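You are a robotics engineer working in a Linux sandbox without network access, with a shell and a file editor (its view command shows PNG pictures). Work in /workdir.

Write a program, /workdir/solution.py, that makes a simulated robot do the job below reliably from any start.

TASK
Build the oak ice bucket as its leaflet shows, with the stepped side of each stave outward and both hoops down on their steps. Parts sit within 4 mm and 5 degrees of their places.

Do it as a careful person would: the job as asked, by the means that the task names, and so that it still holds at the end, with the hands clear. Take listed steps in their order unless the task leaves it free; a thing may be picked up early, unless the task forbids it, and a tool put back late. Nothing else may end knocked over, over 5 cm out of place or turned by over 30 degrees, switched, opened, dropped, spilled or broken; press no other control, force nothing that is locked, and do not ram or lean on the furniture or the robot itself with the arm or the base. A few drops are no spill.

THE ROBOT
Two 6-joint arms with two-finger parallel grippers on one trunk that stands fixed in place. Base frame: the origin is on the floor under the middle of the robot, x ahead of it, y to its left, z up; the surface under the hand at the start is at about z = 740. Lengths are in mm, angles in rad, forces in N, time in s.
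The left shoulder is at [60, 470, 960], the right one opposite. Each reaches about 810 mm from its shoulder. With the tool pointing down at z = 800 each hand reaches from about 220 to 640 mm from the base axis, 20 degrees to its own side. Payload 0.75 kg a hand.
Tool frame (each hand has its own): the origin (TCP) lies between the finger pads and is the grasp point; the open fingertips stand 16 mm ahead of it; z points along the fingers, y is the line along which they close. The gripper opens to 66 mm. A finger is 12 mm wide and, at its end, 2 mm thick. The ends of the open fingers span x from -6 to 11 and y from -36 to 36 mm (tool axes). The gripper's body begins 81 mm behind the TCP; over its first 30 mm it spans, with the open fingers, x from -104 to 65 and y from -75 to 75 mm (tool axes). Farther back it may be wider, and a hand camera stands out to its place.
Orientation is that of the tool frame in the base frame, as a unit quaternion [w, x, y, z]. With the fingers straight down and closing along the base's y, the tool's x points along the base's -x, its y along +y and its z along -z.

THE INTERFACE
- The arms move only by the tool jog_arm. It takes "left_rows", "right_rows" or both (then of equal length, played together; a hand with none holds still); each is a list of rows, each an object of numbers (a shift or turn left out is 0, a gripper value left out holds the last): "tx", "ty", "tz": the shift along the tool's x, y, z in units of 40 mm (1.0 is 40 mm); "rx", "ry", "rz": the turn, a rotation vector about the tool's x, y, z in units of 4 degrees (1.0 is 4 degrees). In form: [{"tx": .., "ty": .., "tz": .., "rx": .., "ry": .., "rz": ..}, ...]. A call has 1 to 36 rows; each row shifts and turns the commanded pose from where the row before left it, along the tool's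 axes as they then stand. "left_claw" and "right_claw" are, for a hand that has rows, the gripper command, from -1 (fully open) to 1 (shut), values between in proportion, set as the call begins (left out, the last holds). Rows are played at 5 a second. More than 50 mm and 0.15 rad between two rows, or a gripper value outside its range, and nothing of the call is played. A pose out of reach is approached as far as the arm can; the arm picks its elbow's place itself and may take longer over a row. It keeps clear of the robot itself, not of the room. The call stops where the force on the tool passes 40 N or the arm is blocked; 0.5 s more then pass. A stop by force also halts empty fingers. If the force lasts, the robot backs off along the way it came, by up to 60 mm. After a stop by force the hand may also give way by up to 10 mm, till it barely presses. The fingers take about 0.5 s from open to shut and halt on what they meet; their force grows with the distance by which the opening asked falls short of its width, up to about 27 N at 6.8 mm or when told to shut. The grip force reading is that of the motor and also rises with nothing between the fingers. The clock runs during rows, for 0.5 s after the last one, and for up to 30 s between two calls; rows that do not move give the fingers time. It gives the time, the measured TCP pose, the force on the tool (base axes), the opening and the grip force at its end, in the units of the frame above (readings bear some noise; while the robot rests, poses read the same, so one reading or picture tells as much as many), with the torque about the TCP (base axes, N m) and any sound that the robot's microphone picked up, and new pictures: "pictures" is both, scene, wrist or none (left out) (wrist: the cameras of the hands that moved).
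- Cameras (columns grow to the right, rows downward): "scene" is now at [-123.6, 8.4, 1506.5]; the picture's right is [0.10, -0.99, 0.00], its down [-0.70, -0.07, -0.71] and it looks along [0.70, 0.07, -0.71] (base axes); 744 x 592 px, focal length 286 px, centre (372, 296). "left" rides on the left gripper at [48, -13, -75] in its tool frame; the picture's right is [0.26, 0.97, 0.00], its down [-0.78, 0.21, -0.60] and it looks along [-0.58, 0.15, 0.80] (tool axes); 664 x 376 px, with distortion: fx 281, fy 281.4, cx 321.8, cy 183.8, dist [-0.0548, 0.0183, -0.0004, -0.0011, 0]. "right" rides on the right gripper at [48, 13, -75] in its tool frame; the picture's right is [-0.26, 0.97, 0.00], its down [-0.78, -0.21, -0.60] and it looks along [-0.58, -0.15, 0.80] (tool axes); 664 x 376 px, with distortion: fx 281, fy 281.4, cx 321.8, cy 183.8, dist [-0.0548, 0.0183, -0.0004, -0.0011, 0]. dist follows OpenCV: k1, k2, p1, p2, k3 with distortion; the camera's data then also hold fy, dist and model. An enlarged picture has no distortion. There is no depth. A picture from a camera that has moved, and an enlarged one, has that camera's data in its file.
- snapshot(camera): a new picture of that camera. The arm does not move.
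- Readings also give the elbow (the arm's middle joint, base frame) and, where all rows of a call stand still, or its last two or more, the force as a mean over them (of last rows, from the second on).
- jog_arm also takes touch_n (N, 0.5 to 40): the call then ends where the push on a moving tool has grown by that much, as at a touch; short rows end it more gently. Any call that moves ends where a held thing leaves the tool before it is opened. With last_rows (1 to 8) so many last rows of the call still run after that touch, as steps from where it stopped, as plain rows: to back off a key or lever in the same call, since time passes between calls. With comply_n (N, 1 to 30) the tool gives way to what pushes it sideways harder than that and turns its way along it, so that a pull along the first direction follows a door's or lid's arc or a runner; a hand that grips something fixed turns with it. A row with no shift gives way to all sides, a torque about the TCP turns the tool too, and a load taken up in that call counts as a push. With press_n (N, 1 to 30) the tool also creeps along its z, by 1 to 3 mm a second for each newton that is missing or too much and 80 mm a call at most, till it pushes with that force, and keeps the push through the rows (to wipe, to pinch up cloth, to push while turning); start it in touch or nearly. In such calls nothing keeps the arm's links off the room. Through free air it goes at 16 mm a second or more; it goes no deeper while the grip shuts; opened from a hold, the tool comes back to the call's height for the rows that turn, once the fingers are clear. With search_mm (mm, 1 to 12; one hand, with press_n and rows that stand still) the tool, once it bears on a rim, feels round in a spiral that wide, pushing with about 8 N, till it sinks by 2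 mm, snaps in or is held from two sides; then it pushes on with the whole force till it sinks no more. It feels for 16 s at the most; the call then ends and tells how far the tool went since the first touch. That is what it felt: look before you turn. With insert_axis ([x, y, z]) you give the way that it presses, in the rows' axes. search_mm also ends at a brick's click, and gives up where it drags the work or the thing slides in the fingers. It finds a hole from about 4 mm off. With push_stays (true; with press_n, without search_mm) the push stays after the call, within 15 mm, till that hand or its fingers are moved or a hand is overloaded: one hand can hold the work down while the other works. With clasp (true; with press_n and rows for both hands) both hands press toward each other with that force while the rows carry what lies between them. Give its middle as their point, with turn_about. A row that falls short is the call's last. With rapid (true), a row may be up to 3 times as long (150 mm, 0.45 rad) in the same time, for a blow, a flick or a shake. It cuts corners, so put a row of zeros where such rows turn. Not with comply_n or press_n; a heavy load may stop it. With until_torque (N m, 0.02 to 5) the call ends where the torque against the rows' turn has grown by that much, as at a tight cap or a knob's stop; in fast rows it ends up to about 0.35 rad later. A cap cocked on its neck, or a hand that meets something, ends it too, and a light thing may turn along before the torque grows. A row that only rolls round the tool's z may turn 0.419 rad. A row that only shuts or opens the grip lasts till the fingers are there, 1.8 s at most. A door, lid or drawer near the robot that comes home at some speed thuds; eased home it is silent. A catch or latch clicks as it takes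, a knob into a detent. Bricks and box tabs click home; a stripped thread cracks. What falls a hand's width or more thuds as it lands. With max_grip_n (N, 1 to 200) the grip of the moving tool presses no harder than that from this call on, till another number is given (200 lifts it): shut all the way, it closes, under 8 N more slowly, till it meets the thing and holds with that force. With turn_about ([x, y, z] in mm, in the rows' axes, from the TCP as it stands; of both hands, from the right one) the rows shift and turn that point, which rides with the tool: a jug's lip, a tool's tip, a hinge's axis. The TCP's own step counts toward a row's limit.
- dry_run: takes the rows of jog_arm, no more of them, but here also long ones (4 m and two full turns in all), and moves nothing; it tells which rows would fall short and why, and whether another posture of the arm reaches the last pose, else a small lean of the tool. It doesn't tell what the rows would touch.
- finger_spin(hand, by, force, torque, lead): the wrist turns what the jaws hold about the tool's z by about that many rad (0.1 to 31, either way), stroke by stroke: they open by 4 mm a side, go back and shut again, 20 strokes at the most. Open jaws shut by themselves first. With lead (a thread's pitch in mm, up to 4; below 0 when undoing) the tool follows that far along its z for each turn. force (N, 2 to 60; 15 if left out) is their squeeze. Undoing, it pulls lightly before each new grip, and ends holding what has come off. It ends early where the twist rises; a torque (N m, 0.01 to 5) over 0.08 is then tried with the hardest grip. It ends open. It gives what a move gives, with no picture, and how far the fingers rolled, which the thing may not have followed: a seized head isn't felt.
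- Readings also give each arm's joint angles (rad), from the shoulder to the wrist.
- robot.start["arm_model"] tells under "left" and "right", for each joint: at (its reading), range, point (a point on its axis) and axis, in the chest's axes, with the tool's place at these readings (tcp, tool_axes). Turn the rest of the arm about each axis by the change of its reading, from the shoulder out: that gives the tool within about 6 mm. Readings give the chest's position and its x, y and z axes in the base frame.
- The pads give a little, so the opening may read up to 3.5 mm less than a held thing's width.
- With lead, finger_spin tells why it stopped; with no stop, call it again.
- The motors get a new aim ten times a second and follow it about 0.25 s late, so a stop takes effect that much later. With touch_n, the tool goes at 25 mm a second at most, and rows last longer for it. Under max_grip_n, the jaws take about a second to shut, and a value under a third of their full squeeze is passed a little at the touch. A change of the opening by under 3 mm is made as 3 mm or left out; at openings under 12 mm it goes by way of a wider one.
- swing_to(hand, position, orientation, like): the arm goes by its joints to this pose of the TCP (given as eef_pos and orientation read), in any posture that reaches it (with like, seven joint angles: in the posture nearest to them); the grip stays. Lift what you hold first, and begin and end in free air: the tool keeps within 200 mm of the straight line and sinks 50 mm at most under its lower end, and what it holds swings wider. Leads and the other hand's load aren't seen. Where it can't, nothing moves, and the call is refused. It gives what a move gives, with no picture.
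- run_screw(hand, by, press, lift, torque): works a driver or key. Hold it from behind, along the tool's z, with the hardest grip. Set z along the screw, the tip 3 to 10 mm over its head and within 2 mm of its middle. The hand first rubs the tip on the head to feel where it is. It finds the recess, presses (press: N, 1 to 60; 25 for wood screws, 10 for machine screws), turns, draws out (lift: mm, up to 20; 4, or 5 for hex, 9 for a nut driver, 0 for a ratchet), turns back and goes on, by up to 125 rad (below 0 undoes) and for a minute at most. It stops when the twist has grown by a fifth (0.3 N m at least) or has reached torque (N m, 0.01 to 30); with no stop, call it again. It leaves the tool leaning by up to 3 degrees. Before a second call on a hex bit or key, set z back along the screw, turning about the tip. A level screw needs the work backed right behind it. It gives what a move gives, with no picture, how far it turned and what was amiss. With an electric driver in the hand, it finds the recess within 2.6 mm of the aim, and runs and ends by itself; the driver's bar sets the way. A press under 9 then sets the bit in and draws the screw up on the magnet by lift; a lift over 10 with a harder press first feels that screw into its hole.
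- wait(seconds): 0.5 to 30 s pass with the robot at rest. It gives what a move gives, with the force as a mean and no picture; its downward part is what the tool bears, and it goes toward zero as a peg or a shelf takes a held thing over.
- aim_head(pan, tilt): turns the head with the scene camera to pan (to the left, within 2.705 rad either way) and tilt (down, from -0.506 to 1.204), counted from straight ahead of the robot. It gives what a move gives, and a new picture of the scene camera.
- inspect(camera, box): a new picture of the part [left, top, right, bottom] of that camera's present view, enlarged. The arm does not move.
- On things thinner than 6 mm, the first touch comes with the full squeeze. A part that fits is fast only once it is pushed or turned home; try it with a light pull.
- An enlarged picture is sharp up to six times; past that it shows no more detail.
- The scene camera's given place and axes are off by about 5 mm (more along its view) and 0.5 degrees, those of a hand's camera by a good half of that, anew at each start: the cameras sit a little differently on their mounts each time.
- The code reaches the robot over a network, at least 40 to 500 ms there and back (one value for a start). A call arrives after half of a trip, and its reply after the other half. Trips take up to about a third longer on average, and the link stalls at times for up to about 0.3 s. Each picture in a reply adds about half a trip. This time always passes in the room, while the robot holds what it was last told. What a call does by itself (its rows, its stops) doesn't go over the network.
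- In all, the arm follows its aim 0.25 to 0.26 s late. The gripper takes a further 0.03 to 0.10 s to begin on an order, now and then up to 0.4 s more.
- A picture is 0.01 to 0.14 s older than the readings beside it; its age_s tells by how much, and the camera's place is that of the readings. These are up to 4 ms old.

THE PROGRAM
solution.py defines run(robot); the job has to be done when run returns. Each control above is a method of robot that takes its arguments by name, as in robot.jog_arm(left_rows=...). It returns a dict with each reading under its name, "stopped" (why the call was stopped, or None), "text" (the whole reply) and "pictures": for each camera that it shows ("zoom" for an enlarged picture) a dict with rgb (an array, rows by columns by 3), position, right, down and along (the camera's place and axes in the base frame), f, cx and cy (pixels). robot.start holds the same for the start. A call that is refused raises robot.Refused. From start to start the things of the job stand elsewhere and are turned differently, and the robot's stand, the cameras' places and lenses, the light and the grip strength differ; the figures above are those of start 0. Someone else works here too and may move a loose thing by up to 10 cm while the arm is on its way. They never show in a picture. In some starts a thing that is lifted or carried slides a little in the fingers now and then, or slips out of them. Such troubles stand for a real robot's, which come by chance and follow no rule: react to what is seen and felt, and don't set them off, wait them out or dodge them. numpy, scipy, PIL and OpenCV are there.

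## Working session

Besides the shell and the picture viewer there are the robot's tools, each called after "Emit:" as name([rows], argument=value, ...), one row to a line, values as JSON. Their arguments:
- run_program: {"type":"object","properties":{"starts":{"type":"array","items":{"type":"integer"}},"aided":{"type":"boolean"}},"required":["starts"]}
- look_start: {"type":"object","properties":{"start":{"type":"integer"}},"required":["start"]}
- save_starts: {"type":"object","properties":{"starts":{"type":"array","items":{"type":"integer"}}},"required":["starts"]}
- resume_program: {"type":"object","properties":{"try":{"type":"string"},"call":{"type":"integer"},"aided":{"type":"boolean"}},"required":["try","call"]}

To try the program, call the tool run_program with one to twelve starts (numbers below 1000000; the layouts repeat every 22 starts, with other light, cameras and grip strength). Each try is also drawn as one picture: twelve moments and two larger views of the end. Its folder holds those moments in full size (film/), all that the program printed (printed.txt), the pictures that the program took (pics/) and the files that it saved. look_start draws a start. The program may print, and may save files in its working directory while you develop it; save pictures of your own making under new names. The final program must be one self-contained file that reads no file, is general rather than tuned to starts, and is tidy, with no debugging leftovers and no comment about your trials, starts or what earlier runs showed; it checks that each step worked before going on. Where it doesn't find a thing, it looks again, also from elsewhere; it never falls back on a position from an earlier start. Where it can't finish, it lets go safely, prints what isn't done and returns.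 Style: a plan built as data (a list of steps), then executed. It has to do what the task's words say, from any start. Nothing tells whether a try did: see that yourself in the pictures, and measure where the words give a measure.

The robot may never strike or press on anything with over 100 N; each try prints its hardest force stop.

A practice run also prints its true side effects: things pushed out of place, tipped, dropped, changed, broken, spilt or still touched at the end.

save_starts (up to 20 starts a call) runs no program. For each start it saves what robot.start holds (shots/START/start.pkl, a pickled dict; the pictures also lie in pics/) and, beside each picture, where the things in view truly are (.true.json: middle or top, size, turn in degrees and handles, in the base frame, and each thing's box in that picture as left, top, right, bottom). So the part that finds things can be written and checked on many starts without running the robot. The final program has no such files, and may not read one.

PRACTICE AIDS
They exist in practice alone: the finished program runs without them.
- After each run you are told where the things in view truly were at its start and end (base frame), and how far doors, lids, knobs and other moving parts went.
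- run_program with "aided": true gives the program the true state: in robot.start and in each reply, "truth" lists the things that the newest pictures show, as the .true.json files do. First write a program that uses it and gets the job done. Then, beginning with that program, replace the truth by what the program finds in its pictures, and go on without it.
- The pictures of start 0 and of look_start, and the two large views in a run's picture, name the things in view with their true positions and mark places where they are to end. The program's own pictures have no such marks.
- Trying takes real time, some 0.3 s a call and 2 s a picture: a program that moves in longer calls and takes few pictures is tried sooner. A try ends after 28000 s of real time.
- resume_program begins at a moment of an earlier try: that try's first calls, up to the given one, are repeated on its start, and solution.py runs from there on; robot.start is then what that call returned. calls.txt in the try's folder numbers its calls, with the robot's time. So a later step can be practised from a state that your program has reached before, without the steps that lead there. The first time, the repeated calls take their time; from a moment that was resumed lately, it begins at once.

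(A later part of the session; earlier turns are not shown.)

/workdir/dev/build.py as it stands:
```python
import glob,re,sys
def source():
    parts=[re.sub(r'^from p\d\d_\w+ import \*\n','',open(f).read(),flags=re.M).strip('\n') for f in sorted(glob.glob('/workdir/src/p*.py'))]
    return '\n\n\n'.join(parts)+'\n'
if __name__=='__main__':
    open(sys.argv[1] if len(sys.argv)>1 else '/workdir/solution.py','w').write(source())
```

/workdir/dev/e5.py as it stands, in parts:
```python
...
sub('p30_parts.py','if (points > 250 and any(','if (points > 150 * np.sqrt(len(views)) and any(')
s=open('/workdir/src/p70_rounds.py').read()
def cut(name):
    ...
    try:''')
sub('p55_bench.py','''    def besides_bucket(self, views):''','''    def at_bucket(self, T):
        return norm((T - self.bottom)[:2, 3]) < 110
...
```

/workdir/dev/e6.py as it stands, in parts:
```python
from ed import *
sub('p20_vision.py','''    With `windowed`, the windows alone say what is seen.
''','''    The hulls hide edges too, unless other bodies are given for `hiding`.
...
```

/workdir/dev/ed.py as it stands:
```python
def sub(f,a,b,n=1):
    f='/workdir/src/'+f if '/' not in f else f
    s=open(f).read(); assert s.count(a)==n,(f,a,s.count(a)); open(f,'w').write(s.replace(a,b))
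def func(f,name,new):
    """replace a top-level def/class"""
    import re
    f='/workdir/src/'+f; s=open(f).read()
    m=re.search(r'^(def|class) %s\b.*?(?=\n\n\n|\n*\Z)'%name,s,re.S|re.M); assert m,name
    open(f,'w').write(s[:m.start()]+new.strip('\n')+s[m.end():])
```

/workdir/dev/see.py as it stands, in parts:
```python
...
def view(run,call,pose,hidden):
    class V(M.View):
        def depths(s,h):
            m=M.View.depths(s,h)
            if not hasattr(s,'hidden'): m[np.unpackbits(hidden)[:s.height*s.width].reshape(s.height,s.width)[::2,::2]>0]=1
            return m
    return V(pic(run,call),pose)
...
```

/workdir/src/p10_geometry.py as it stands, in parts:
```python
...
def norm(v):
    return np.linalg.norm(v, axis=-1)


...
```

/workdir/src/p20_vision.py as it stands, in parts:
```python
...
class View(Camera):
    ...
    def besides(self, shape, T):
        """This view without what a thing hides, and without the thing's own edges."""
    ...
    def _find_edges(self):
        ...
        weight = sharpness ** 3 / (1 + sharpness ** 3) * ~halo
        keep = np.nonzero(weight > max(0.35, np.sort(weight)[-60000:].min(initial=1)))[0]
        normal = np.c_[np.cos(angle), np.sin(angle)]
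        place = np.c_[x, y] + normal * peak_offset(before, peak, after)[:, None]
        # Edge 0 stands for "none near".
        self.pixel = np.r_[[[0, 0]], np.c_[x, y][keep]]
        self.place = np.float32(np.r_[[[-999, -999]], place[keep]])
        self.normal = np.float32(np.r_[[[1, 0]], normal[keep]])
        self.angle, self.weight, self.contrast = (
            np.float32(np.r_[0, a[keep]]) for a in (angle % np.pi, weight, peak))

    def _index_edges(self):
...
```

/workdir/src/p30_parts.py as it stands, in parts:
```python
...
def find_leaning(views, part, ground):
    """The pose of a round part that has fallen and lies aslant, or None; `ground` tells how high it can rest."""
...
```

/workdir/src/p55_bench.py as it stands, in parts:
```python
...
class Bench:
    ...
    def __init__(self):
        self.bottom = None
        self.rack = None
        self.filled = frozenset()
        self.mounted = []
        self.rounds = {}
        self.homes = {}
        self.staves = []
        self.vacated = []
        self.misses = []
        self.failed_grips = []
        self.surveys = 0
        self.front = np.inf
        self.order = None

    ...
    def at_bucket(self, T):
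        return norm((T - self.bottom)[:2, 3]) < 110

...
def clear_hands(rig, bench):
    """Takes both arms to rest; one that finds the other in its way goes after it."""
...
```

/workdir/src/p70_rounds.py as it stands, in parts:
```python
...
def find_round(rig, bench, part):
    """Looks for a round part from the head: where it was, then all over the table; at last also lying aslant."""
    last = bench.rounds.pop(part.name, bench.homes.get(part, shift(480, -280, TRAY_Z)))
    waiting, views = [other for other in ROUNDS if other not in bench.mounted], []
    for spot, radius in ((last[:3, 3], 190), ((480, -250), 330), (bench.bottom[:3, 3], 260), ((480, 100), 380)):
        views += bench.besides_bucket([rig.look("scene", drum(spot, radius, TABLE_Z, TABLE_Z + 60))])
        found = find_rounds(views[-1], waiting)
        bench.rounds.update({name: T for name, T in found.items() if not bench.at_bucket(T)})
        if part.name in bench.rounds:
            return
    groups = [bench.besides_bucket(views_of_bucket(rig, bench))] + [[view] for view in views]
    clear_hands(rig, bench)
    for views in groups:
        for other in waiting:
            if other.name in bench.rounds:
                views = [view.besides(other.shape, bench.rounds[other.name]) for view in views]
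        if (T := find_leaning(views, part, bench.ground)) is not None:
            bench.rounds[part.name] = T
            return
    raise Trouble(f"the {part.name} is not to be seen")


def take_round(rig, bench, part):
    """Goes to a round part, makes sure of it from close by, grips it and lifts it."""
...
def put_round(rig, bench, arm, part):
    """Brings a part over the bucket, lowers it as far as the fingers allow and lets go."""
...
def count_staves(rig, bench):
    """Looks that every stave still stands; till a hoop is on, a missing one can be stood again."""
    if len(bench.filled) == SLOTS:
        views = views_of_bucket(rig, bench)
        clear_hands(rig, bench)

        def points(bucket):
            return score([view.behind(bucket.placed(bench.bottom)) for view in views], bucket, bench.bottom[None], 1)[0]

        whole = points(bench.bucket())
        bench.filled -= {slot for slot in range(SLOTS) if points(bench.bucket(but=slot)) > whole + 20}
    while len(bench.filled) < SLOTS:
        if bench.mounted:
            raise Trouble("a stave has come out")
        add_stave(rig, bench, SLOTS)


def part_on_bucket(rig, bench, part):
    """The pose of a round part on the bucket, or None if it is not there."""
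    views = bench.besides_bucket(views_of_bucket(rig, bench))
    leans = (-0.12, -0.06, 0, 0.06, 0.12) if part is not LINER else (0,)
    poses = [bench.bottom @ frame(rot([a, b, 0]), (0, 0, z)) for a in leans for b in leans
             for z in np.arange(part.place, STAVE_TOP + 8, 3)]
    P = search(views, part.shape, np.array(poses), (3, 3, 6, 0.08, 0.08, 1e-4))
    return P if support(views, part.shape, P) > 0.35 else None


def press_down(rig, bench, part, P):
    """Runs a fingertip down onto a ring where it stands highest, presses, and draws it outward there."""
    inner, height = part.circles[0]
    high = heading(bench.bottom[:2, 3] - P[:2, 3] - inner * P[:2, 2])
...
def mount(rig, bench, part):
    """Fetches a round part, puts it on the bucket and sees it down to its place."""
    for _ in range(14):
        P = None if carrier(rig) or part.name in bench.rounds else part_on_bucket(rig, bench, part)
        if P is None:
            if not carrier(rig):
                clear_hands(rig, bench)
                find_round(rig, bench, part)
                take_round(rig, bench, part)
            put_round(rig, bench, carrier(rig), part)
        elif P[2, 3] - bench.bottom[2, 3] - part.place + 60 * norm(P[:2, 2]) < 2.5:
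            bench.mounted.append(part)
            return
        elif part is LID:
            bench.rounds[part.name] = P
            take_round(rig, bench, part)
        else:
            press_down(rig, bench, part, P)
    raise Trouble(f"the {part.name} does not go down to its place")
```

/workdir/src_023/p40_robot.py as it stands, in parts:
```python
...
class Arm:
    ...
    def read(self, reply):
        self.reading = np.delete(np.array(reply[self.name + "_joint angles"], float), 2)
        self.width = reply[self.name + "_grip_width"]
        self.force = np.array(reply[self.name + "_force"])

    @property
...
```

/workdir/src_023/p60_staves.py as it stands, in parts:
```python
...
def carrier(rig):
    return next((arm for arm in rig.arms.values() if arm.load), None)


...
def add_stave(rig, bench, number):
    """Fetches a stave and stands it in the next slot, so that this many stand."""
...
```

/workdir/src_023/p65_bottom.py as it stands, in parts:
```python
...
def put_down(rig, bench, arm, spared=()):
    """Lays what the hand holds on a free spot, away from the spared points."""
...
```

```bash
cd /workdir/dev; cat > e7.py <<'EOF'
from ed import *
sub('p55_bench.py','''        self.filled = frozenset()
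        self.mounted = []
''','''        self.filled = frozenset()
        self.counted = False
        self.mounted = []
''')
sub('p70_rounds.py','''    for views in groups:
        for other in waiting:
            if other.name in bench.rounds:
                views = [view.besides(other.shape, bench.rounds[other.name]) for view in views]
        if (T := find_leaning(views, part, bench.ground)) is not None:
            bench.rounds[part.name] = T
            return
''','''    known = [(other.shape, bench.rounds[other.name]) for other in waiting if other.name in bench.rounds]
    for views in groups:
        for shape, P in known + [(RACK, bench.rack)]:
            views = [view.besides(shape, P) for view in views]
        T = find_leaning(views, part, bench.ground)
        if T is not None and (len(views) == 1 or norm((T - bench.bottom)[:2, 3]) < 170):
            bench.rounds[part.name] = T
            return
''')
sub('p70_rounds.py','''        add_stave(rig, bench, SLOTS)


''','''        add_stave(rig, bench, SLOTS)
    bench.counted = True


def fetch_round(rig, bench, part):
    """Finds a round part and takes it. A hoop that has caught on the bare staves may pull one out with it."""
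    clear_hands(rig, bench)
    find_round(rig, bench, part)
    if bench.at_bucket(bench.rounds[part.name]) and not bench.mounted:
        bench.counted = False
    elif not bench.counted:
        count_staves(rig, bench)
    take_round(rig, bench, part)


''')
sub('p70_rounds.py','''            if not carrier(rig):
                clear_hands(rig, bench)
                find_round(rig, bench, part)
                take_round(rig, bench, part)
            put_round(rig, bench, carrier(rig), part)
''','''            if not carrier(rig):
                fetch_round(rig, bench, part)
            if bench.counted:
                put_round(rig, bench, carrier(rig), part)
            else:
                put_down(rig, bench, carrier(rig))
''')
EOF
python e7.py; cd ..; cat src/p60_staves.py; cat dev/harness.py; cat dev/faults.py; cat solution.py
```

```text
from p55_bench import *
# ---------------------------------------------------------- handling staves

STAND_OFF = 55.0
HANDOVER_COST = 2.5
SLIGHT = (2, 2, 2, 0.012, 0.012, 0.012)
SLIDES = np.array([about(8 * UP, rot_y(turn) @ rot_x(roll)) @ shift(x, 0, z) for roll, turn, x, z in itertools.product(
    (-0.3, -0.15, 0, 0.15, 0.3), np.arange(-1.56, 1.6, 0.06), (-12, -4, 4, 12), (-6, 0, 6))])


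def stave_corners(S):
    return apply(S, corners((-24, 24), (-12, 16), (-68, 68)))


def shortfall(arm, T):
    return norm(arm.pose[:3, 3] - T[:3, 3])


def carrier(rig):
    return next((arm for arm in rig.arms.values() if arm.load), None)


def reach(rig, arm, T, deeper=0.0):
    """Brings the open fingers in to a grip, aiming this much deeper; tells whether they got there."""
    aim, back = T @ shift(z=deeper), -T[:3, 2]
    stopped = rig.approach(arm, aim, back)
    if not stopped and 2.5 < shortfall(arm, aim) < 9:
        stopped = rig.approach(arm, aim, back, (0,))
    return not stopped and shortfall(arm, T) < 5


def let_go(rig, arm, opening, way):
    """Opens the hand and draws it away."""
    arm.load = None
    rig.grip(arm, opening)
    rig.back_off(arm, way)


def measure_load(rig, arm, *cameras):
    """Looks how the thing lies in the fingers, with the hand's camera, the head's and these."""
    shape, guess = arm.load, arm.pose @ arm.held
    outline = np.concatenate(shape.placed(guess))
    views = [rig.look(name, outline + margin * (outline - outline.mean(0)))
             for name, margin in ((arm.name, 0.15), ("scene", 0.8), *((name, 0.4) for name in cameras))]
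    starts = turned_about(guess) if shape is STAVE else [guess]
    poses = np.r_[[fit(views, shape, T, [2, 2, 2, 0.06, 0.06, 0.06], 30 if T is starts[0] else 8)[0] for T in starts],
                  [fit([view], shape, guess, [2, 2, 2, 0.06, 0.06, 0.06], 16)[0] for view in views],
                  shortlist(views, shape, arm.pose @ SLIDES @ arm.held)]
    # Each camera may be slightly off, and small slides are likelier than large ones.
    fits = [refine(views[:1], shape, poses, freedom=SLIGHT)]
    fits += [refine([view], shape, poses, (4, 3) + FINE, (6, 6, 6, 0.015, 0.015, 0.015)) for view in views[1:]]
    scores = sum(score([view], shape, fitted) for view, fitted in zip(views, fits))
    best = np.argmax(scores * [1 - 0.08 * norm(difference(guess, T)[3:]) for T in poses])
    if scores[best] < 60 or max(support([view], shape, fitted[best]) for view, fitted in zip(views, fits)) < 0.35:
        raise Trouble(f"the cameras do not show what the {arm.name} hand should hold")
    arm.held = arm.mount @ inv(views[0].pose) @ fits[0][best]


def show_stave(rig, bench, arm):
    """Holds the stave up broadside to the head's camera."""
    spot = np.array([380, 260 * arm.side, 1020])
    sight, options = unit(spot - rig.camera("scene").pose[:3, 3]), []
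    for R in TURNS:
        T = frame(R, spot) @ inv(arm.held)
        q = arm.easiest(T)
        if q is not None and hand(arm.side, 36).height(T) > CLEAR_Z:
            facing = 3 * abs(sight @ R[:, 2]) - abs(sight @ R[:, 1]) + 3 * max(0, sight @ T[:3, 2])
            options.append((strain(q) + facing + SHUFFLER.random(), q))
    if options:
        rig.travel(arm, min(options, key=lambda option: option[0])[1], bench.cloud(), TABLE_Z + 40)


def choose_grip(rig, bench, S, limit, wished=()):
    """The best grip of either arm on a loose stave, or else a rake; one that stands is taken as it is to be seated."""
    best, cloud, arms, standing = None, bench.cloud(S), list(rig.arms.values()), S[2, 2] > 0.97
    for arm in arms:
        holds = [(-1.0, grip.pose, grip.width) for grip in wished if grip.arm is arm and grip.pull is None]
        if standing:
            options = SlotOrder.of(rig, bench).options(bench.filled)
            least = min([cost for cost, *_ in options], default=0)
            holds += [(cost - least - HANDOVER_COST, S @ G, 8) for cost, owner, _, G in options if owner is arm]
        grip = pick_grip(arm, S, cloud, holds, bench.failed_grips, limit)
        if grip:
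            best, limit = grip, grip.cost
    if limit > RAKE_COST and abs(S[2, 2]) < 0.5:
        return pick_rake(arms, S, cloud, bench.failed_grips, limit) or best
    return best


def shelter(bench, S):
    """How much the bucket, once it is tall, will be in the way of taking a stave from here."""
    x, y, _ = S[:3, 3] - bench.bottom[:3, 3]
    return max(0, 190 - np.hypot(x - np.clip(x, 0, 150), y)) / 12


def urgency(bench, S):
    """Staves that lie high go first, and those beside or behind the bucket before it grows tall."""
    return (S[2, 3] - TABLE_Z) / 25 + shelter(bench, S)


def choose_stave(rig, bench):
    """The loose stave that is surest, most urgent and easiest to take, and its grip."""
    best, least = None, 20.0
    ranked = [(bench.doubt(S, points) - urgency(bench, S) * (points > 200), S) for S, points in bench.staves]
    for extra, S in sorted(ranked, key=lambda entry: entry[0]):
        grip = choose_grip(rig, bench, S, min(least - extra, 20))
        if grip:
            best, least = (S, grip), grip.cost + extra
    if best is None:
        bench.misses += [S[:3, 3] for S, _ in bench.staves]
        raise Trouble("no stave is found that can be gripped")
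    return best


def close_in(rig, bench, S, grip):
    """Goes to a loose stave and makes sure of it from close by; gives its pose and the grip as they are then."""
    for _ in range(4):
        arm = grip.arm
        rest(rig, bench, rig.other(arm))
        rig.travel(arm, arm.solve(grip.back(STAND_OFF), arm.easiest(grip.pose)), bench.cloud(), opening=grip.opening)
        bench.forget(S)
        view = rig.look(arm.name, np.r_[drum(S[:3, 3], 70, S[2, 3] - 30, S[2, 3] + 30), stave_corners(S)])
        view = view.behind([hull for P, _ in bench.staves if norm((P - S)[:3, 3]) < 150 for hull in STAVE.placed(P)])
        seen = polish([view], fit([view], STAVE, S, [3, 3, 3, 0.04, 0.04, 0.04])[0])
        if support([view], STAVE, seen) < 0.45 or score([view], STAVE, seen[None])[0] < 85:
            bench.misses.append(S[:3, 3])
            raise Trouble("a stave is not where it was seen")
        bench.staves.append((seen, 330))
        motion = min((P @ inv(S) for P in turned_about(seen)), key=lambda M: norm(rotvec(M[:3, :3])))
        grip = replace(grip, pose=motion @ grip.pose)
        if alike(S, seen, 4, 0.06) and effort(arm, [grip.pose]) < np.inf:
            return seen, grip
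        S, grip = seen, choose_grip(rig, bench, seen, 24, [grip])
        if grip is None:
            bench.misses.append(S[:3, 3])
            raise Trouble("there is no room to grip a stave")
        if grip.arm is arm and alike(grip.back(STAND_OFF), arm.pose, 25, 0.3):
            return S, grip
    bench.misses.append(S[:3, 3])
    raise Trouble("no grip on a stave could be settled")


def rake(rig, bench, S, grip):
    """Draws a stave along with the fingertips that stand behind it."""
    arm, distance = grip.arm, norm(grip.pull)
    rig.approach(arm, shift(*grip.pull) @ grip.pose, -grip.pull / distance,
                 np.linspace(distance, 0, int(distance / 15) + 2)[1:])
    bench.forget(S)
    bench.staves.append((shift(*grip.pull * (1 - 14 / distance)) @ S, 330))
    rig.back_off(arm, -grip.pose[:3, 2] * STAND_OFF)


def take_stave(rig, bench, S, grip):
    """Grips a loose stave and lifts it, or rakes it to where it can be gripped."""
    S, grip = close_in(rig, bench, S, grip)
    arm = grip.arm
    bench.failed_grips.append(grip.pose)  # till the stave is safely up
    if abs(arm.width - grip.opening) > 3:
        rig.grip(arm, grip.opening)
    if reach(rig, arm, grip.pose, 1.8):
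        if grip.pull is not None:
            rake(rig, bench, S, grip)
            return
        rig.grip(arm, 0)
        if abs(arm.width - grip.width) < 7 and arm.width > 2.5:
            arm.load, arm.held = STAVE, inv(arm.pose) @ S
    if not arm.load:
        let_go(rig, arm, grip.opening, -grip.pose[:3, 2] * STAND_OFF)
        raise Trouble("the fingers did not get hold of a stave")
    bench.vacated.append(apply(S, STAVE_BODY.vertices))
    arm.goal = arm.joints
    rig.straight(arm, shift(*grip.lift * 22) @ arm.pose, 3, settle=0)
    rig.back_off(arm, grip.lift * 45)
    bench.forget(S)
    measure_load(rig, arm)
    bench.failed_grips.pop()


def meeting_spots(bench):
    """Places in the air for handing over, best over the bare table."""
    hollow = [bench.bottom] + [T for name, T in bench.rounds.items() if name == LINER.name]
    grid = itertools.product(np.array([20, 90]) + max(bench.front, 370), (-80, 10, 100, 190), (950, 1010))
    return [(sum(max(0, 120 - norm(T[:2, 3] - spot[:2])) for T in hollow) / 60, spot) for spot in grid]


def offered(rig, giver):
    """The pose of the giver's stave as the other hand's camera sees it; None if it is not as it should be."""
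    guess = giver.pose @ giver.held
    view = rig.look(rig.other(giver).name, stave_corners(guess))
    S, _ = fit([view], STAVE, guess, [3, 3, 3, 0.03, 0.03, 0.03], 30, freedom=(5, 5, 5, 0.03, 0.03, 0.03))
    return S if support([view], STAVE, S) > 0.4 and alike(S, guess, 9, 0.1) else None


def hand_over(rig, bench, giver, grips, onward):
    """Passes the stave to the other hand, which takes it by one of these grips."""
    taker, cloud = rig.other(giver), bench.cloud()
    bodies = Body(giver.hulls()), hand(taker.side, TAKING)
    for _, p, q, G in meetings(giver, taker, grips, meeting_spots(bench), onward)[:150]:
        giving, taking = forward(giver.side, p), forward(taker.side, q)
        leaving = giver.line(p, giving @ shift(z=-STAND_OFF))
        coming = taker.line(q, taking @ shift(z=-STAND_OFF))
        if leaving and coming and min(body.gap(T @ shift(z=-back), cloud) for back in (0, STAND_OFF)
                                      for body, T in zip(bodies, (giving, taking))) > 25:
            break
    else:
        raise Trouble("the hands find no place to meet")
    rig.travel(giver, p, cloud, TABLE_Z + 40)
    rig.travel(taker, coming[-1], cloud, TABLE_Z + 40, opening=TAKING)
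    S = offered(rig, giver)
    if S is None:
        measure_load(rig, giver, taker.name)
        S = offered(rig, giver)
    if S is None or not alike(S @ G, taking, 30, 0.35) or not fits_beside(giver, taker, G, room=0):
        raise Trouble("the stave has slid in the fingers")
    T = S @ G
    if reach(rig, taker, T):
        giver.load = None
        rig.grip(taker, 0)
        if 3 < taker.width < 15:
            taker.load, taker.held = STAVE, inv(taker.pose) @ S
        elif giver.width > 2.5:
            giver.load = STAVE
    if not taker.load:
        let_go(rig, taker, TAKING, -T[:3, 2] * STAND_OFF)
        raise Trouble("the other hand did not get hold of the stave")
    let_go(rig, giver, giver.width + 18, -giver.pose[:3, 2] * STAND_OFF)
    rest(rig, bench, giver)
    measure_load(rig, taker)


def regrip(rig, bench):
    """Passes the stave between the hands till one holds it fit for a slot; gives that hand and the slot."""
    order = SlotOrder.of(rig, bench)
    for _ in range(6):
        arm = carrier(rig)
        other, G = rig.other(arm), inv(arm.held)
        direct, slot = min((seating_cost(arm, bench.bottom, slot, bench.filled, G)
                            + order.remaining(bench.filled | {slot}), slot) for slot in order.next_slots(bench.filled))
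        options = sorted(order.options(bench.filled), key=lambda option: option[0])
        if not options:
            raise Trouble("no slot is within reach")
        passed = next((option for option in options if option[1] is other and fits_beside(arm, other, option[3])), None)
        twice = options[0][0] + 2 * HANDOVER_COST
        if direct <= min(twice, passed[0] + HANDOVER_COST if passed else np.inf):
            return arm, slot
        if passed and passed[0] + HANDOVER_COST <= twice:
            _, _, slot, G = passed
            hand_over(rig, bench, arm, [G], other.easiest(seat(bench.bottom, slot) @ G))
        else:
            kinds = ([G for G in kind if fits_beside(arm, other, G)] for kind in PASSING_GRIPS)
            hand_over(rig, bench, arm, next(filter(None, kinds), []), other.goal)
    raise Trouble("the stave could not be brought into a fit grip")


# ------------------------------------------------- lining up with the bucket

@dataclass
class Entry:
    """How a held part goes in: from `aim`, where its point `tip` is `hover` over the rim, to `depth` below that.

    The tip has to be within `tolerance` of its line; `away` points away from the part's neighbours;
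    `push` leads on past the depth, to press the part home.
    """
    name: str
    aim: np.ndarray
    tip: np.ndarray
    hover: float
    depth: float
    tolerance: tuple
    cameras: tuple
    away: tuple = (0, 0, 0)
    push: tuple = (0, 0, 0)


def load_at_bucket(rig, bench, arm, cameras):
    """The pose of what the hand holds, measured against the bucket; None if it does not show as it should."""
    outline = np.concatenate(arm.load.placed(arm.pose @ arm.held))
    views, tool = aligned_views(rig, bench, arm, outline, cameras)
    views = bench.besides_bucket(views)
    P, _ = fit(views, arm.load, tool @ arm.held, [1, 1, 1, 0.012, 0.012, 0.012], 12, 1, (3, 3, 3, 0.04, 0.04, 0.04))
    if support(views, arm.load, P) < 0.33:
        return None
    arm.held = inv(tool) @ P
    return P


def posture_at_bucket(arm, T):
    q = arm.solve(T, arm.joints)
    if q is None:
        raise Trouble("the place is out of the arm's reach")
    return q


def run_up(arm, T, away):
    """The joint angles to add for a start over the pose T, and toward `away` as far as no joint has to turn back."""
    q, over, beside = (posture_at_bucket(arm, shift(*way) @ T) for way in (0 * UP, 14 * UP, 14 * UP + 3 * away))
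    rise, aside = over - q, beside - over
    against = (rise * aside < 0) & (np.abs(rise) > 0.005)
    start = rise + aside * np.min(-0.6 * rise[against] / aside[against], initial=1)
    start[1] = min(start[1], -0.002)
    return start + 2.3 * arm.lag * np.sign(start)


def line_up(rig, bench, arm, entry):
    """Brings the load to the entry's aim; gives how much too high its tip is then.

    The joints stick, so each try comes down the same way, shifted by the last miss.
    """
    aim, away = entry.aim, np.array(entry.away)
    order = arm.solve(arm.command, arm.reading) if postures(arm.side, arm.command) else arm.reading
    goal, gain = shift(*1.5 * away + 3 * UP) @ aim, 1.0
    for attempt in range(15):
        P = load_at_bucket(rig, bench, arm, entry.cameras)
        if P is None:
            raise Trouble(f"the {entry.name} has slid in the fingers")
        if attempt:
            miss = (apply(P, entry.tip) - apply(aim, entry.tip)) @ aim[:3, :3]
            turn = norm(difference(aim, P)[3:] * [1, 1, arm.load is STAVE])
            ease = 1 + max(0, attempt - 2) / 6
            if (np.abs(miss[:2]) < np.multiply(entry.tolerance, ease)).all() and miss[2] < 3 and turn < 0.024 * ease:
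< truncated lines 321-339 >
...]})
    if rim - arm.pose[2, 3] >= 3:
        home = shift(*entry.push - max(0, entry.depth - 7) * UP) @ low
        rig.send({arm: between(low, home, 2 + entry.depth / 40)})
    return rim - arm.pose[2, 3]


def insert(rig, bench, arm, entry):
    """Lines the load up and lowers it in; gives how far it has sunk. After a miss it aims a little the other way."""
    rim, lead = apply(entry.aim, entry.tip) - entry.hover * UP, np.zeros(3)
    for _ in range(4):
        height = entry.hover + line_up(rig, bench, arm, replace(entry, aim=shift(*lead) @ entry.aim))
        hover, over = arm.command, shift(z=22) @ arm.command
        sunk = lower_in(rig, arm, height, entry)
        P = load_at_bucket(rig, bench, arm, entry.cameras)
        if P is not None:
            miss = apply(P, entry.tip) - rim
            sunk, lead = -miss[2], lead - 0.6 * unit(miss * [1, 1, 0])
        if sunk > max(0.55 * entry.depth, 3):
            return sunk
        rig.send({arm: between(arm.command, over, 3) + between(over, hover, 4)})
    raise Trouble(f"the {entry.name} did not go into its place")


# ----------------------------------------------------------- seating staves

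TIP = np.array([0, 0, -STAVE_HALF])
TENON_LENGTH = STAVE_HALF + SHOULDER
HOVER = 3.5


def stands_in(rig, bench, arm, slot):
    """How far over its seat a stave stands in this slot."""
    home = seat(bench.bottom, slot)
    views = bench.besides_bucket(aligned_views(rig, bench, arm, stave_corners(home))[0])
    poses = refine(views, STAVE, np.array([shift(z=up) @ home for up in range(0, 15, 2)]),
                   freedom=(1, 1, 3, 0.02, 0.02, 0.02))
    S = poses[score(views, STAVE, poses).argmax()]
    if support(views, STAVE, S) < 0.3 or norm(apply(S, TIP)[:2] - home[:2, 3]) > 3:
        raise Trouble("the stave did not stay in its slot")
    return S[2, 3] - home[2, 3]


def seat_stave(rig, bench, arm, slot):
    """Puts the held stave's tenon into the slot, lets go and looks that it stands."""
    home, free = seat(bench.bottom, slot), free_sides(slot, bench.filled)
    away = home[:3, :3] @ {0: [0, 2, 0], 1: [sum(free), 0.3, 0], 2: [0, 0, 0]}[len(free)]
    aim = shift(z=TENON_LENGTH + HOVER) @ about(apply(home, TIP), rot(0.013 * np.cross(UP, away))) @ home
    waiting = arm.solve(slot_entry(home, free) @ inv(arm.held), arm.easiest(home @ inv(arm.held)))
    rig.travel(arm, waiting, bench.cloud(), TABLE_Z + 30)
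    push = -2.5 * home[:3, 1] - 5 * UP
    insert(rig, bench, arm, Entry("stave", aim, TIP, HOVER, TENON_LENGTH, (0.55, 0.45), ("scene",), away, push))
    rig.send({arm: between(arm.command, shift(z=3) @ arm.command, 2)}, settle=0)
    let_go(rig, arm, 22, unit(UP - arm.pose[:3, 2]) * 50)
    for _ in range(3):
        height = stands_in(rig, bench, arm, slot)
        if height < 2:
            break
        rig.grip(arm, 0)
        rig.approach(arm, frame(arm.pose[:3, :3], apply(home, (0, -1.5, STAVE_HALF - 10))) @ shift(-2, 0, -16),
                     UP, (height + 25, height + 14, 0))
        rig.back_off(arm, 45 * UP)
    bench.filled |= {slot}
    rest(rig, bench, arm)


def add_stave(rig, bench, number):
    """Fetches a stave and stands it in the next slot, so that this many stand."""
    if len(bench.filled) >= number:
        return
    for _ in range(3):
        if not carrier(rig):
            survey(rig, bench)
            take_stave(rig, bench, *choose_stave(rig, bench))
    if not carrier(rig):
        raise Trouble("raking has not brought a stave within reach")
    arm, slot = regrip(rig, bench)
    rest(rig, bench, rig.other(arm))
    seat_stave(rig, bench, arm, slot)
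    find_bucket(rig, bench)
"""Dev wrapper: runs the built program with tracing, fit logs and checkpoints."""
import os; os.environ['OPENBLAS_NUM_THREADS']='1'
import sys,types,pickle,time,io,traceback,functools
sys.path.insert(0,'/workdir/dev')
import build,cv2,numpy as np
cv2.setNumThreads(1); np.set_printoptions(precision=1,suppress=True,linewidth=200)
def load(path=None):
    M=types.ModuleType('M'); sys.modules['M']=M; src=build.source()
    if path: open(path,'w').write(src)
    exec(compile(src,path or 'main.py','exec'),M.__dict__); return M
def desc(T): return '%s yaw %.0f tilt %.0f ny %.2f'%(T[:3,3].round(1),np.degrees(np.arctan2(T[1,0],T[0,0])),np.degrees(np.arccos(np.clip(T[2,2],-1,1))),T[2,1])
def dd(x): return np.r_[x[:3],np.degrees(x[3:])].round(1)
def consts(M):
    c={n:getattr(M,n) for n in ('STAVE','BOTTOM','RACK','BLACK_HOOP','BRASS_HOOP','LINER','LID')}
    c.update({n+'.shape':c[n].shape for n in ('BLACK_HOOP','BRASS_HOOP','LINER','LID')}); return c
def dump(M,obj,f):
    ids={id(v):k for k,v in consts(M).items()}
    class P(pickle.Pickler):
        def persistent_id(s,o):
            if id(o) in ids: return ids[id(o)]
            if isinstance(o,(Counting,M.SlotOrder)): return 'none'
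            if isinstance(o,np.ndarray) and o.dtype==np.uint8 and o.ndim==3: return 'img %d %d'%o.shape[:2]
    P(f).dump(obj)
def undump(M,f):
    c=consts(M)
    class U(pickle.Unpickler):
        def persistent_load(s,k): return None if k=='none' else np.zeros((*map(int,k.split()[1:]),3),np.uint8) if k.startswith('img') else c[k]
    return U(f).load()
class Counting:
    def __init__(s,robot,n=0): s.r,s.n,s.t=robot,n,robot.start.get('t',0); s.Refused=robot.Refused; s.start=robot.start; s.say=None; s.truth=robot.start.get('truth')
    def __getattr__(s,name):
        def f(**k):
            try: r=getattr(s.r,name)(**k)
            except s.Refused as e: s.n+=s.refused_counts; s.say('REFUSED',name,str(e)[:200]); raise
            s.n+=1; s.t=r.get('t',s.t); s.truth=r.get('truth',s.truth); s.last=r
            if r.get('stopped'): s.say('STOP',name,str(r['stopped'])[:160])
            elif name=='jog_arm' and 'short' in r.get('text',''): s.say('TEXT',[l for l in r['text'].split('\n') if 'short' in l][0][:200])
            return r
        return f
    refused_counts=0
TRACED='learn_arms find_parts draw_bottom survey take_stave hand_over regrip seat_stave line_up lower_in stands_in put_down recover choose_stave choose_grip lane rim_grip find_bucket measure_load mount take_round put_round part_on_bucket press_down round_grip rake'.split()
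def main(robot,resume=None,until=None,after=None,patch=None):
    M=load('main.py'); R=Counting(robot,resume[1] if resume else 0); out=open('trace.txt','w',buffering=1); flog=open('fits.pkl','wb'); os.makedirs('ck',exist_ok=True)
    def say(*a): print('%4d %5.0f'%(R.n,R.t),*a,file=out)
    R.say=M.say=say; M.desc,M.dd=desc,dd; state={'step':0}
    if resume:
        rig,bench,state['step']=undump(M,open('/workdir/runs/%s/ck/%d.pkl'%resume,'rb')); rig.robot=R
        for k,v in vars(M.Bench()).items(): bench.__dict__.setdefault(k,v)
    else: rig,bench=M.Rig(R),M.Bench()
    def ckpt(tag):
        with open('ck/%d.pkl'%R.n,'wb') as f: dump(M,(rig,bench,state['step']),f)
        say('ckpt',tag)
    M.ckpt=ckpt
    def short(x):
        if isinstance(x,M.Arm): return x.name
        if isinstance(x,M.Round): return x.name
        if isinstance(x,M.Grip): return 'Grip(%.1f %s w%.0f/%.0f z%s)'%(x.cost,x.arm.name,x.width,x.opening,(x.pose[:3,2]*10).round().astype(int))+('' if x.pull is None else ' pull %s'%x.pull)
        if isinstance(x,np.ndarray): return desc(x) if x.shape==(4,4) else str(x) if x.size<7 else str(x[-1]) if x.ndim==2 and x.shape[1]==2 else '.'
        if isinstance(x,(tuple,list)): return '('+', '.join(map(short,x[:3]))+(' ..%d'%len(x) if len(x)>3 else '')+')'
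        if isinstance(x,(M.Rig,M.Bench)): return ''
        return '%.2f'%x if isinstance(x,float) else str(x)
    def traced(name,f):
        @functools.wraps(f)
        def g(*a,**k):
            if name in('regrip','seat_stave','hand_over','survey','recover','take_round','put_round','part_on_bucket','press_down'): ckpt(name)
            if name in('rake','take_stave','hand_over','seat_stave','put_down','recover','mount','take_round','put_round','press_down'): say('>',name,' '.join(filter(None,map(short,a[:4]))))
            c=time.process_time(); r=f(*a,**k)
            if name=='survey': say('survey','rack',desc(bench.rack)[:27],' '.join('%d(%.0f,%.0f,%.0f)'%(p,*S[:3,3]) for S,p in bench.staves))
            elif name=='measure_load': say('  inhand',state.pop('in','')); say('  held',a[1].name,'w%.1f'%a[1].width,'G',M.inv(a[1].held)[:3,3],'z',M.inv(a[1].held)[:3,2]*10,'y',M.inv(a[1].held)[:3,1]*10)
            elif name in('learn_arms','find_bucket'): say('bottom',desc(bench.bottom))
            elif name not in('choose_grip',) and r is not None: say('<',name,short(r),'cpu%.1f'%(time.process_time()-c))
            return r
        return g
    for n in TRACED:
        if hasattr(M,n): setattr(M,n,traced(n,getattr(M,n)))
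    look=M.Rig.look
    def look2(s,*a,**k):
        v=look(s,*a,**k); v.call=R.n; return v
    M.Rig.look=look2
    support=M.support; names={id(v):k for k,v in consts(M).items()}
    def support2(views,shape,T):
        r=support(views,shape,T); fr=sys._getframe(1); fr=fr.f_back if fr.f_code.co_name=='<genexpr>' else fr; who=fr.f_code.co_name; nm=names.get(id(shape)) or (sorted(bench.filled),[p.name for p in bench.mounted])
        pickle.dump(dict(who=who,shape=nm,T=T,guess=fr.f_locals.get('guess'),share=r,views=[(v.call,v.pose,np.packbits(v.hidden)) for v in views],depth=[np.uint16(np.minimum(v.depth[::2,::2],6e4)) for v in views] if who in('measure_load','offered') else None),flog); flog.flush()
        extra=''
        if who in('load_at_bucket','part_on_bucket') and shape is not M.STAVE:
            say('    %s'%who[:7],len(views),'%.2f'%r,T[:3,3]-bench.bottom[:3,3],'n',np.degrees(T[:2,2]),state.pop('b',''))
        elif who=='load_at_bucket':
            H=min((M.seat(bench.bottom,k) for k in range(12)),key=lambda H:M.norm((H-T)[:2,3])); D=M.inv(H)@T; extra='tip %s rot %s'%(M.apply(D,M.TIP)-[0,0,M.SHOULDER],np.degrees(M.rotvec(D[:3,:3])))
            say('    at',len(views),'%.2f'%r,extra,state.pop('b',''))
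        elif who=='bucket_in': state['b']=state.get('b','')[-60:]+' b%.2f%s'%(r,dd(M.difference(bench.bottom,T))[[0,1,2,5]])
        elif who=='close_in': say('    close %.2f %d'%(r,M.score(views,shape,T[None])[0]),dd(M.difference(fr.f_locals['S'],T)))
        elif who=='offered': say('    taker %.2f'%r,dd(M.difference(fr.f_locals['guess'],T)))
        elif who=='measure_load': state['in']=state.get('in','')+' %.2f/%d%s'%(r,M.score(views,shape,T[None])[0],dd(M.difference(fr.f_locals['guess'],T)))
        elif who=='stands_in': say('    stands %.2f'%r,dd(M.difference(fr.f_locals['home'],T)),state.pop('b',''))
        elif who in('find_bucket','<setcomp>') and shape is M.STAVE: r>.35 and say('    slot? %.2f'%r)
        else: say('    %s %.2f'%(who,r),desc(T))
        return r
    M.support=support2
    fs=M.find_staves
    def fs2(views,*a,**k):
        r=fs(views,*a,**k); pickle.dump(dict(who='survey',shape='STAVE',T=[T for T,_ in r],share=[p for _,p in r],views=[(v.call,v.pose,np.packbits(v.hidden)) for v in views]),flog); flog.flush(); return r
    M.find_staves=fs2
    sf=M.shortfall
    def sf2(arm,T):
        say('    reach',arm.name,dd(M.inv(T)[:3,:3].repeat(1,0) is None or M.difference(np.eye(4),M.inv(T)@arm.pose))); return sf(arm,T)
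    M.shortfall=sf2
    gr=M.Rig.grip
    def gr2(s,arm,o,**k):
        r=gr(s,arm,o,**k)
        if o==0: say('    shut',arm.name,'%.1f'%arm.width)
        return r
    M.Rig.grip=gr2
    M.print=lambda *a:say('PRINT',*a,state.pop('in',''))
    if patch: patch(M,rig,bench)
    try:
        steps=M.plan()
        for n in range(state['step'],len(steps) if until is None else min(until,len(steps))):
            state['step']=n; say('=====',steps[n].name,'cpu %.0f'%time.process_time()); ckpt('step')
            if not M.perform(rig,bench,steps[n]): say('FAILED'); print('FAILED',steps[n].name); M.give_up(rig,bench); break
        else:
            state['step']+=1; ckpt('end')
            if after: after(M,rig,bench)
    except Exception: say(traceback.format_exc()); print(traceback.format_exc()[-200:])
    import resource; print('filled',len(bench.filled),'mounted',len(bench.mounted),'t %.0f calls %d cpu %.0f rss %d'%(R.t,R.n,time.process_time(),resource.getrusage(resource.RUSAGE_SELF).ru_maxrss/1024))
"""Practice only: makes the hand lose its load at chosen moments, to exercise the recovery."""
import os,numpy as np
def patch_for(table):
    todo=list(table.get(int(os.getcwd().split('start')[-1]),[]))
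    def patch(M,rig,bench):
        def drop(arm,why):
            M.say('FAULT',why,M.desc(arm.pose@arm.held)); arm.load=None
            rig.grip(arm,arm.width+14); rig.grip(arm,0); rig.resync(arm); raise M.Trouble('slipped (fault)')
        def due(*key):
            for f in todo:
                if f[:len(key)]==key: todo.remove(f); return f
        insert=M.insert
        def insert2(rig,bench,arm,entry):
            if entry.name=='stave':
                if f:=due('slot',len(bench.filled)+1): drop(arm,f)
                if f:=due('inside',len(bench.filled)+1):
                    S=arm.pose@arm.held; rig.back_off(arm,75*M.UP); S=arm.pose@arm.held
                    rig.back_off(arm,(bench.bottom[:3,3]-S[:3,3])*[f[2],f[2],0]); drop(arm,f)
            elif f:=due('over',entry.name):
                P=arm.pose@arm.held; rig.back_off(arm,entry.aim[:3,3]+f[2]-P[:3,3]); drop(arm,f)
            elif f:=due('down',entry.name):
                rig.back_off(arm,30*M.UP); M.put_down(rig,bench,arm); raise M.Trouble('put down (fault)')
            return insert(rig,bench,arm,entry)
        M.insert=insert2
        put=M.put_round
        def put2(rig,bench,arm,part):
            if f:=due('way',part.name):
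                P=arm.pose@arm.held; rig.back_off(arm,f[3]*M.UP); rig.back_off(arm,(bench.bottom[:3,3]-P[:3,3])*[f[2],f[2],0]); drop(arm,f)
            return put(rig,bench,arm,part)
        M.put_round=put2
        regrip=M.regrip
        def regrip2(rig,bench):
            if f:=due('lay',len(bench.filled)+1):
                M.put_down(rig,bench,M.carrier(rig)); raise M.Trouble('put down (fault)')
            return regrip(rig,bench)
        M.regrip=regrip2
    return patch
import sys; sys.path.insert(0,'/workdir/dev')
import harness,faults
B,G,S,L='black hoop','brass hoop','steel liner','lid'
TABLE={34:[('over',B,(8,0,20)),('down',S),('over',L,(12,8,15))],
 35:[('way',B,.3,0),('over',G,(0,7,15))],
 36:[('way',G,.35,40),('way',S,.3,40),('way',L,.3,50)],
 37:[('over',B,(-5,-5,10)),('way',S,.2,0)],
 38:[('over',B,(25,0,25)),('down',L)],
 39:[('over',G,(0,-25,20)),('way',S,.4,75)],
 40:[('way',B,.45,50),('over',L,(0,30,20))],
 41:[('way',G,.6,70),('way',S,.1,60)],
 44:[('way',B,.2,40),('way',G,.15,20),('way',S,.5,90),('way',L,.2,60)],
 45:[('over',B,(-15,10,20)),('over',S,(15,0,15))],
 46:[('way',B,.1,60),('way',G,.1,60),('way',S,0,30),('way',L,0,60)],
 47:[('way',B,.7,90),('way',L,.8,90)]}
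def run(robot): harness.main(robot,patch=faults.patch_for(TABLE))
```

```bash
cd /workdir; cp solution.py dev/wrapper_faults_024.py; cat > dev/lint.py <<'EOF'
import ast,sys,re,collections
s=open(sys.argv[1] if len(sys.argv)>1 else '/workdir/solution.py').read()
for n,l in enumerate(s.split('\n'),1):
    if len(l)>120 or l!=l.rstrip(): print('long/trailing',n,len(l))
t=ast.parse(s); words=collections.Counter(re.findall(r'[A-Za-z_]\w*',s))
defined=set()
for node in ast.walk(t):
    if isinstance(node,(ast.FunctionDef,ast.ClassDef)): defined.add(node.name)
    elif isinstance(node,(ast.Import,ast.ImportFrom)): defined|={a.asname or a.name for a in node.names}
for node in t.body:
    if isinstance(node,ast.Assign):
        for x in ast.walk(node):
            if isinstance(x,ast.Name) and isinstance(x.ctx,ast.Store): defined.add(x.id)
loads=collections.Counter(x.id for x in ast.walk(t) if isinstance(x,ast.Name) and isinstance(x.ctx,ast.Load))+collections.Counter(x.attr for x in ast.walk(t) if isinstance(x,ast.Attribute) and isinstance(x.ctx,ast.Load))
print('unused',[d for d in defined if not loads[d] and not d.startswith('__')])
print('unused attrs',{x.attr for x in ast.walk(t) if isinstance(x,ast.Attribute) and isinstance(x.ctx,ast.Store) and not loads[x.attr]})
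import builtins
stored={x.id for x in ast.walk(t) if isinstance(x,ast.Name) and isinstance(x.ctx,ast.Store)}|{a.arg for a in ast.walk(t) if isinstance(a,ast.arg)}|defined|{h.name for h in ast.walk(t) if isinstance(h,ast.ExceptHandler)}
print('undefined',{x.id for x in ast.walk(t) if isinstance(x,ast.Name) and x.id not in stored and not hasattr(builtins,x.id)})
for f in ast.walk(t):
    if isinstance(f,ast.FunctionDef):
        L={x.id for x in ast.walk(f) if isinstance(x,ast.Name) and isinstance(x.ctx,ast.Load)}
        S={x.id for x in ast.walk(f) if isinstance(x,ast.Name) and isinstance(x.ctx,ast.Store)}|{a.arg for a in f.args.args}
        u=S-L-{'_','self'}
        if u: print('unused local',f.name,u)
top=collections.Counter(n.name for n in t.body if isinstance(n,(ast.FunctionDef,ast.ClassDef))); print('twice',[k for k,v in top.items() if v>1]); print(s.count('\n'),'lines')
EOF
python dev/build.py; python dev/lint.py; time python -c "import solution"
```

```text
unused ['run']
unused attrs {'force', 'contrast'}
undefined set()
twice []
2760 lines
real	0m2.120s
user	0m2.504s
sys	0m0.219s
```

```bash
cd /workdir/dev; cat > e8.py <<'EOF'
from ed import *
sub('p40_robot.py','''        self.force = np.array(reply[self.name + "_force"])
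''','')
sub('p20_vision.py','''        self.angle, self.weight, self.contrast = (
            np.float32(np.r_[0, a[keep]]) for a in (angle % np.pi, weight, peak))
''','''        self.angle, self.weight = (np.float32(np.r_[0, a[keep]]) for a in (angle % np.pi, weight))
''')
EOF
python e8.py; cd ..; python dev/build.py; python dev/lint.py; python -c "import solution"; cp solution.py dev/built_025.py; rm -rf src_025; cp -r src src_025
```

```text
unused ['run']
unused attrs set()
undefined set()
twice []
2758 lines
```

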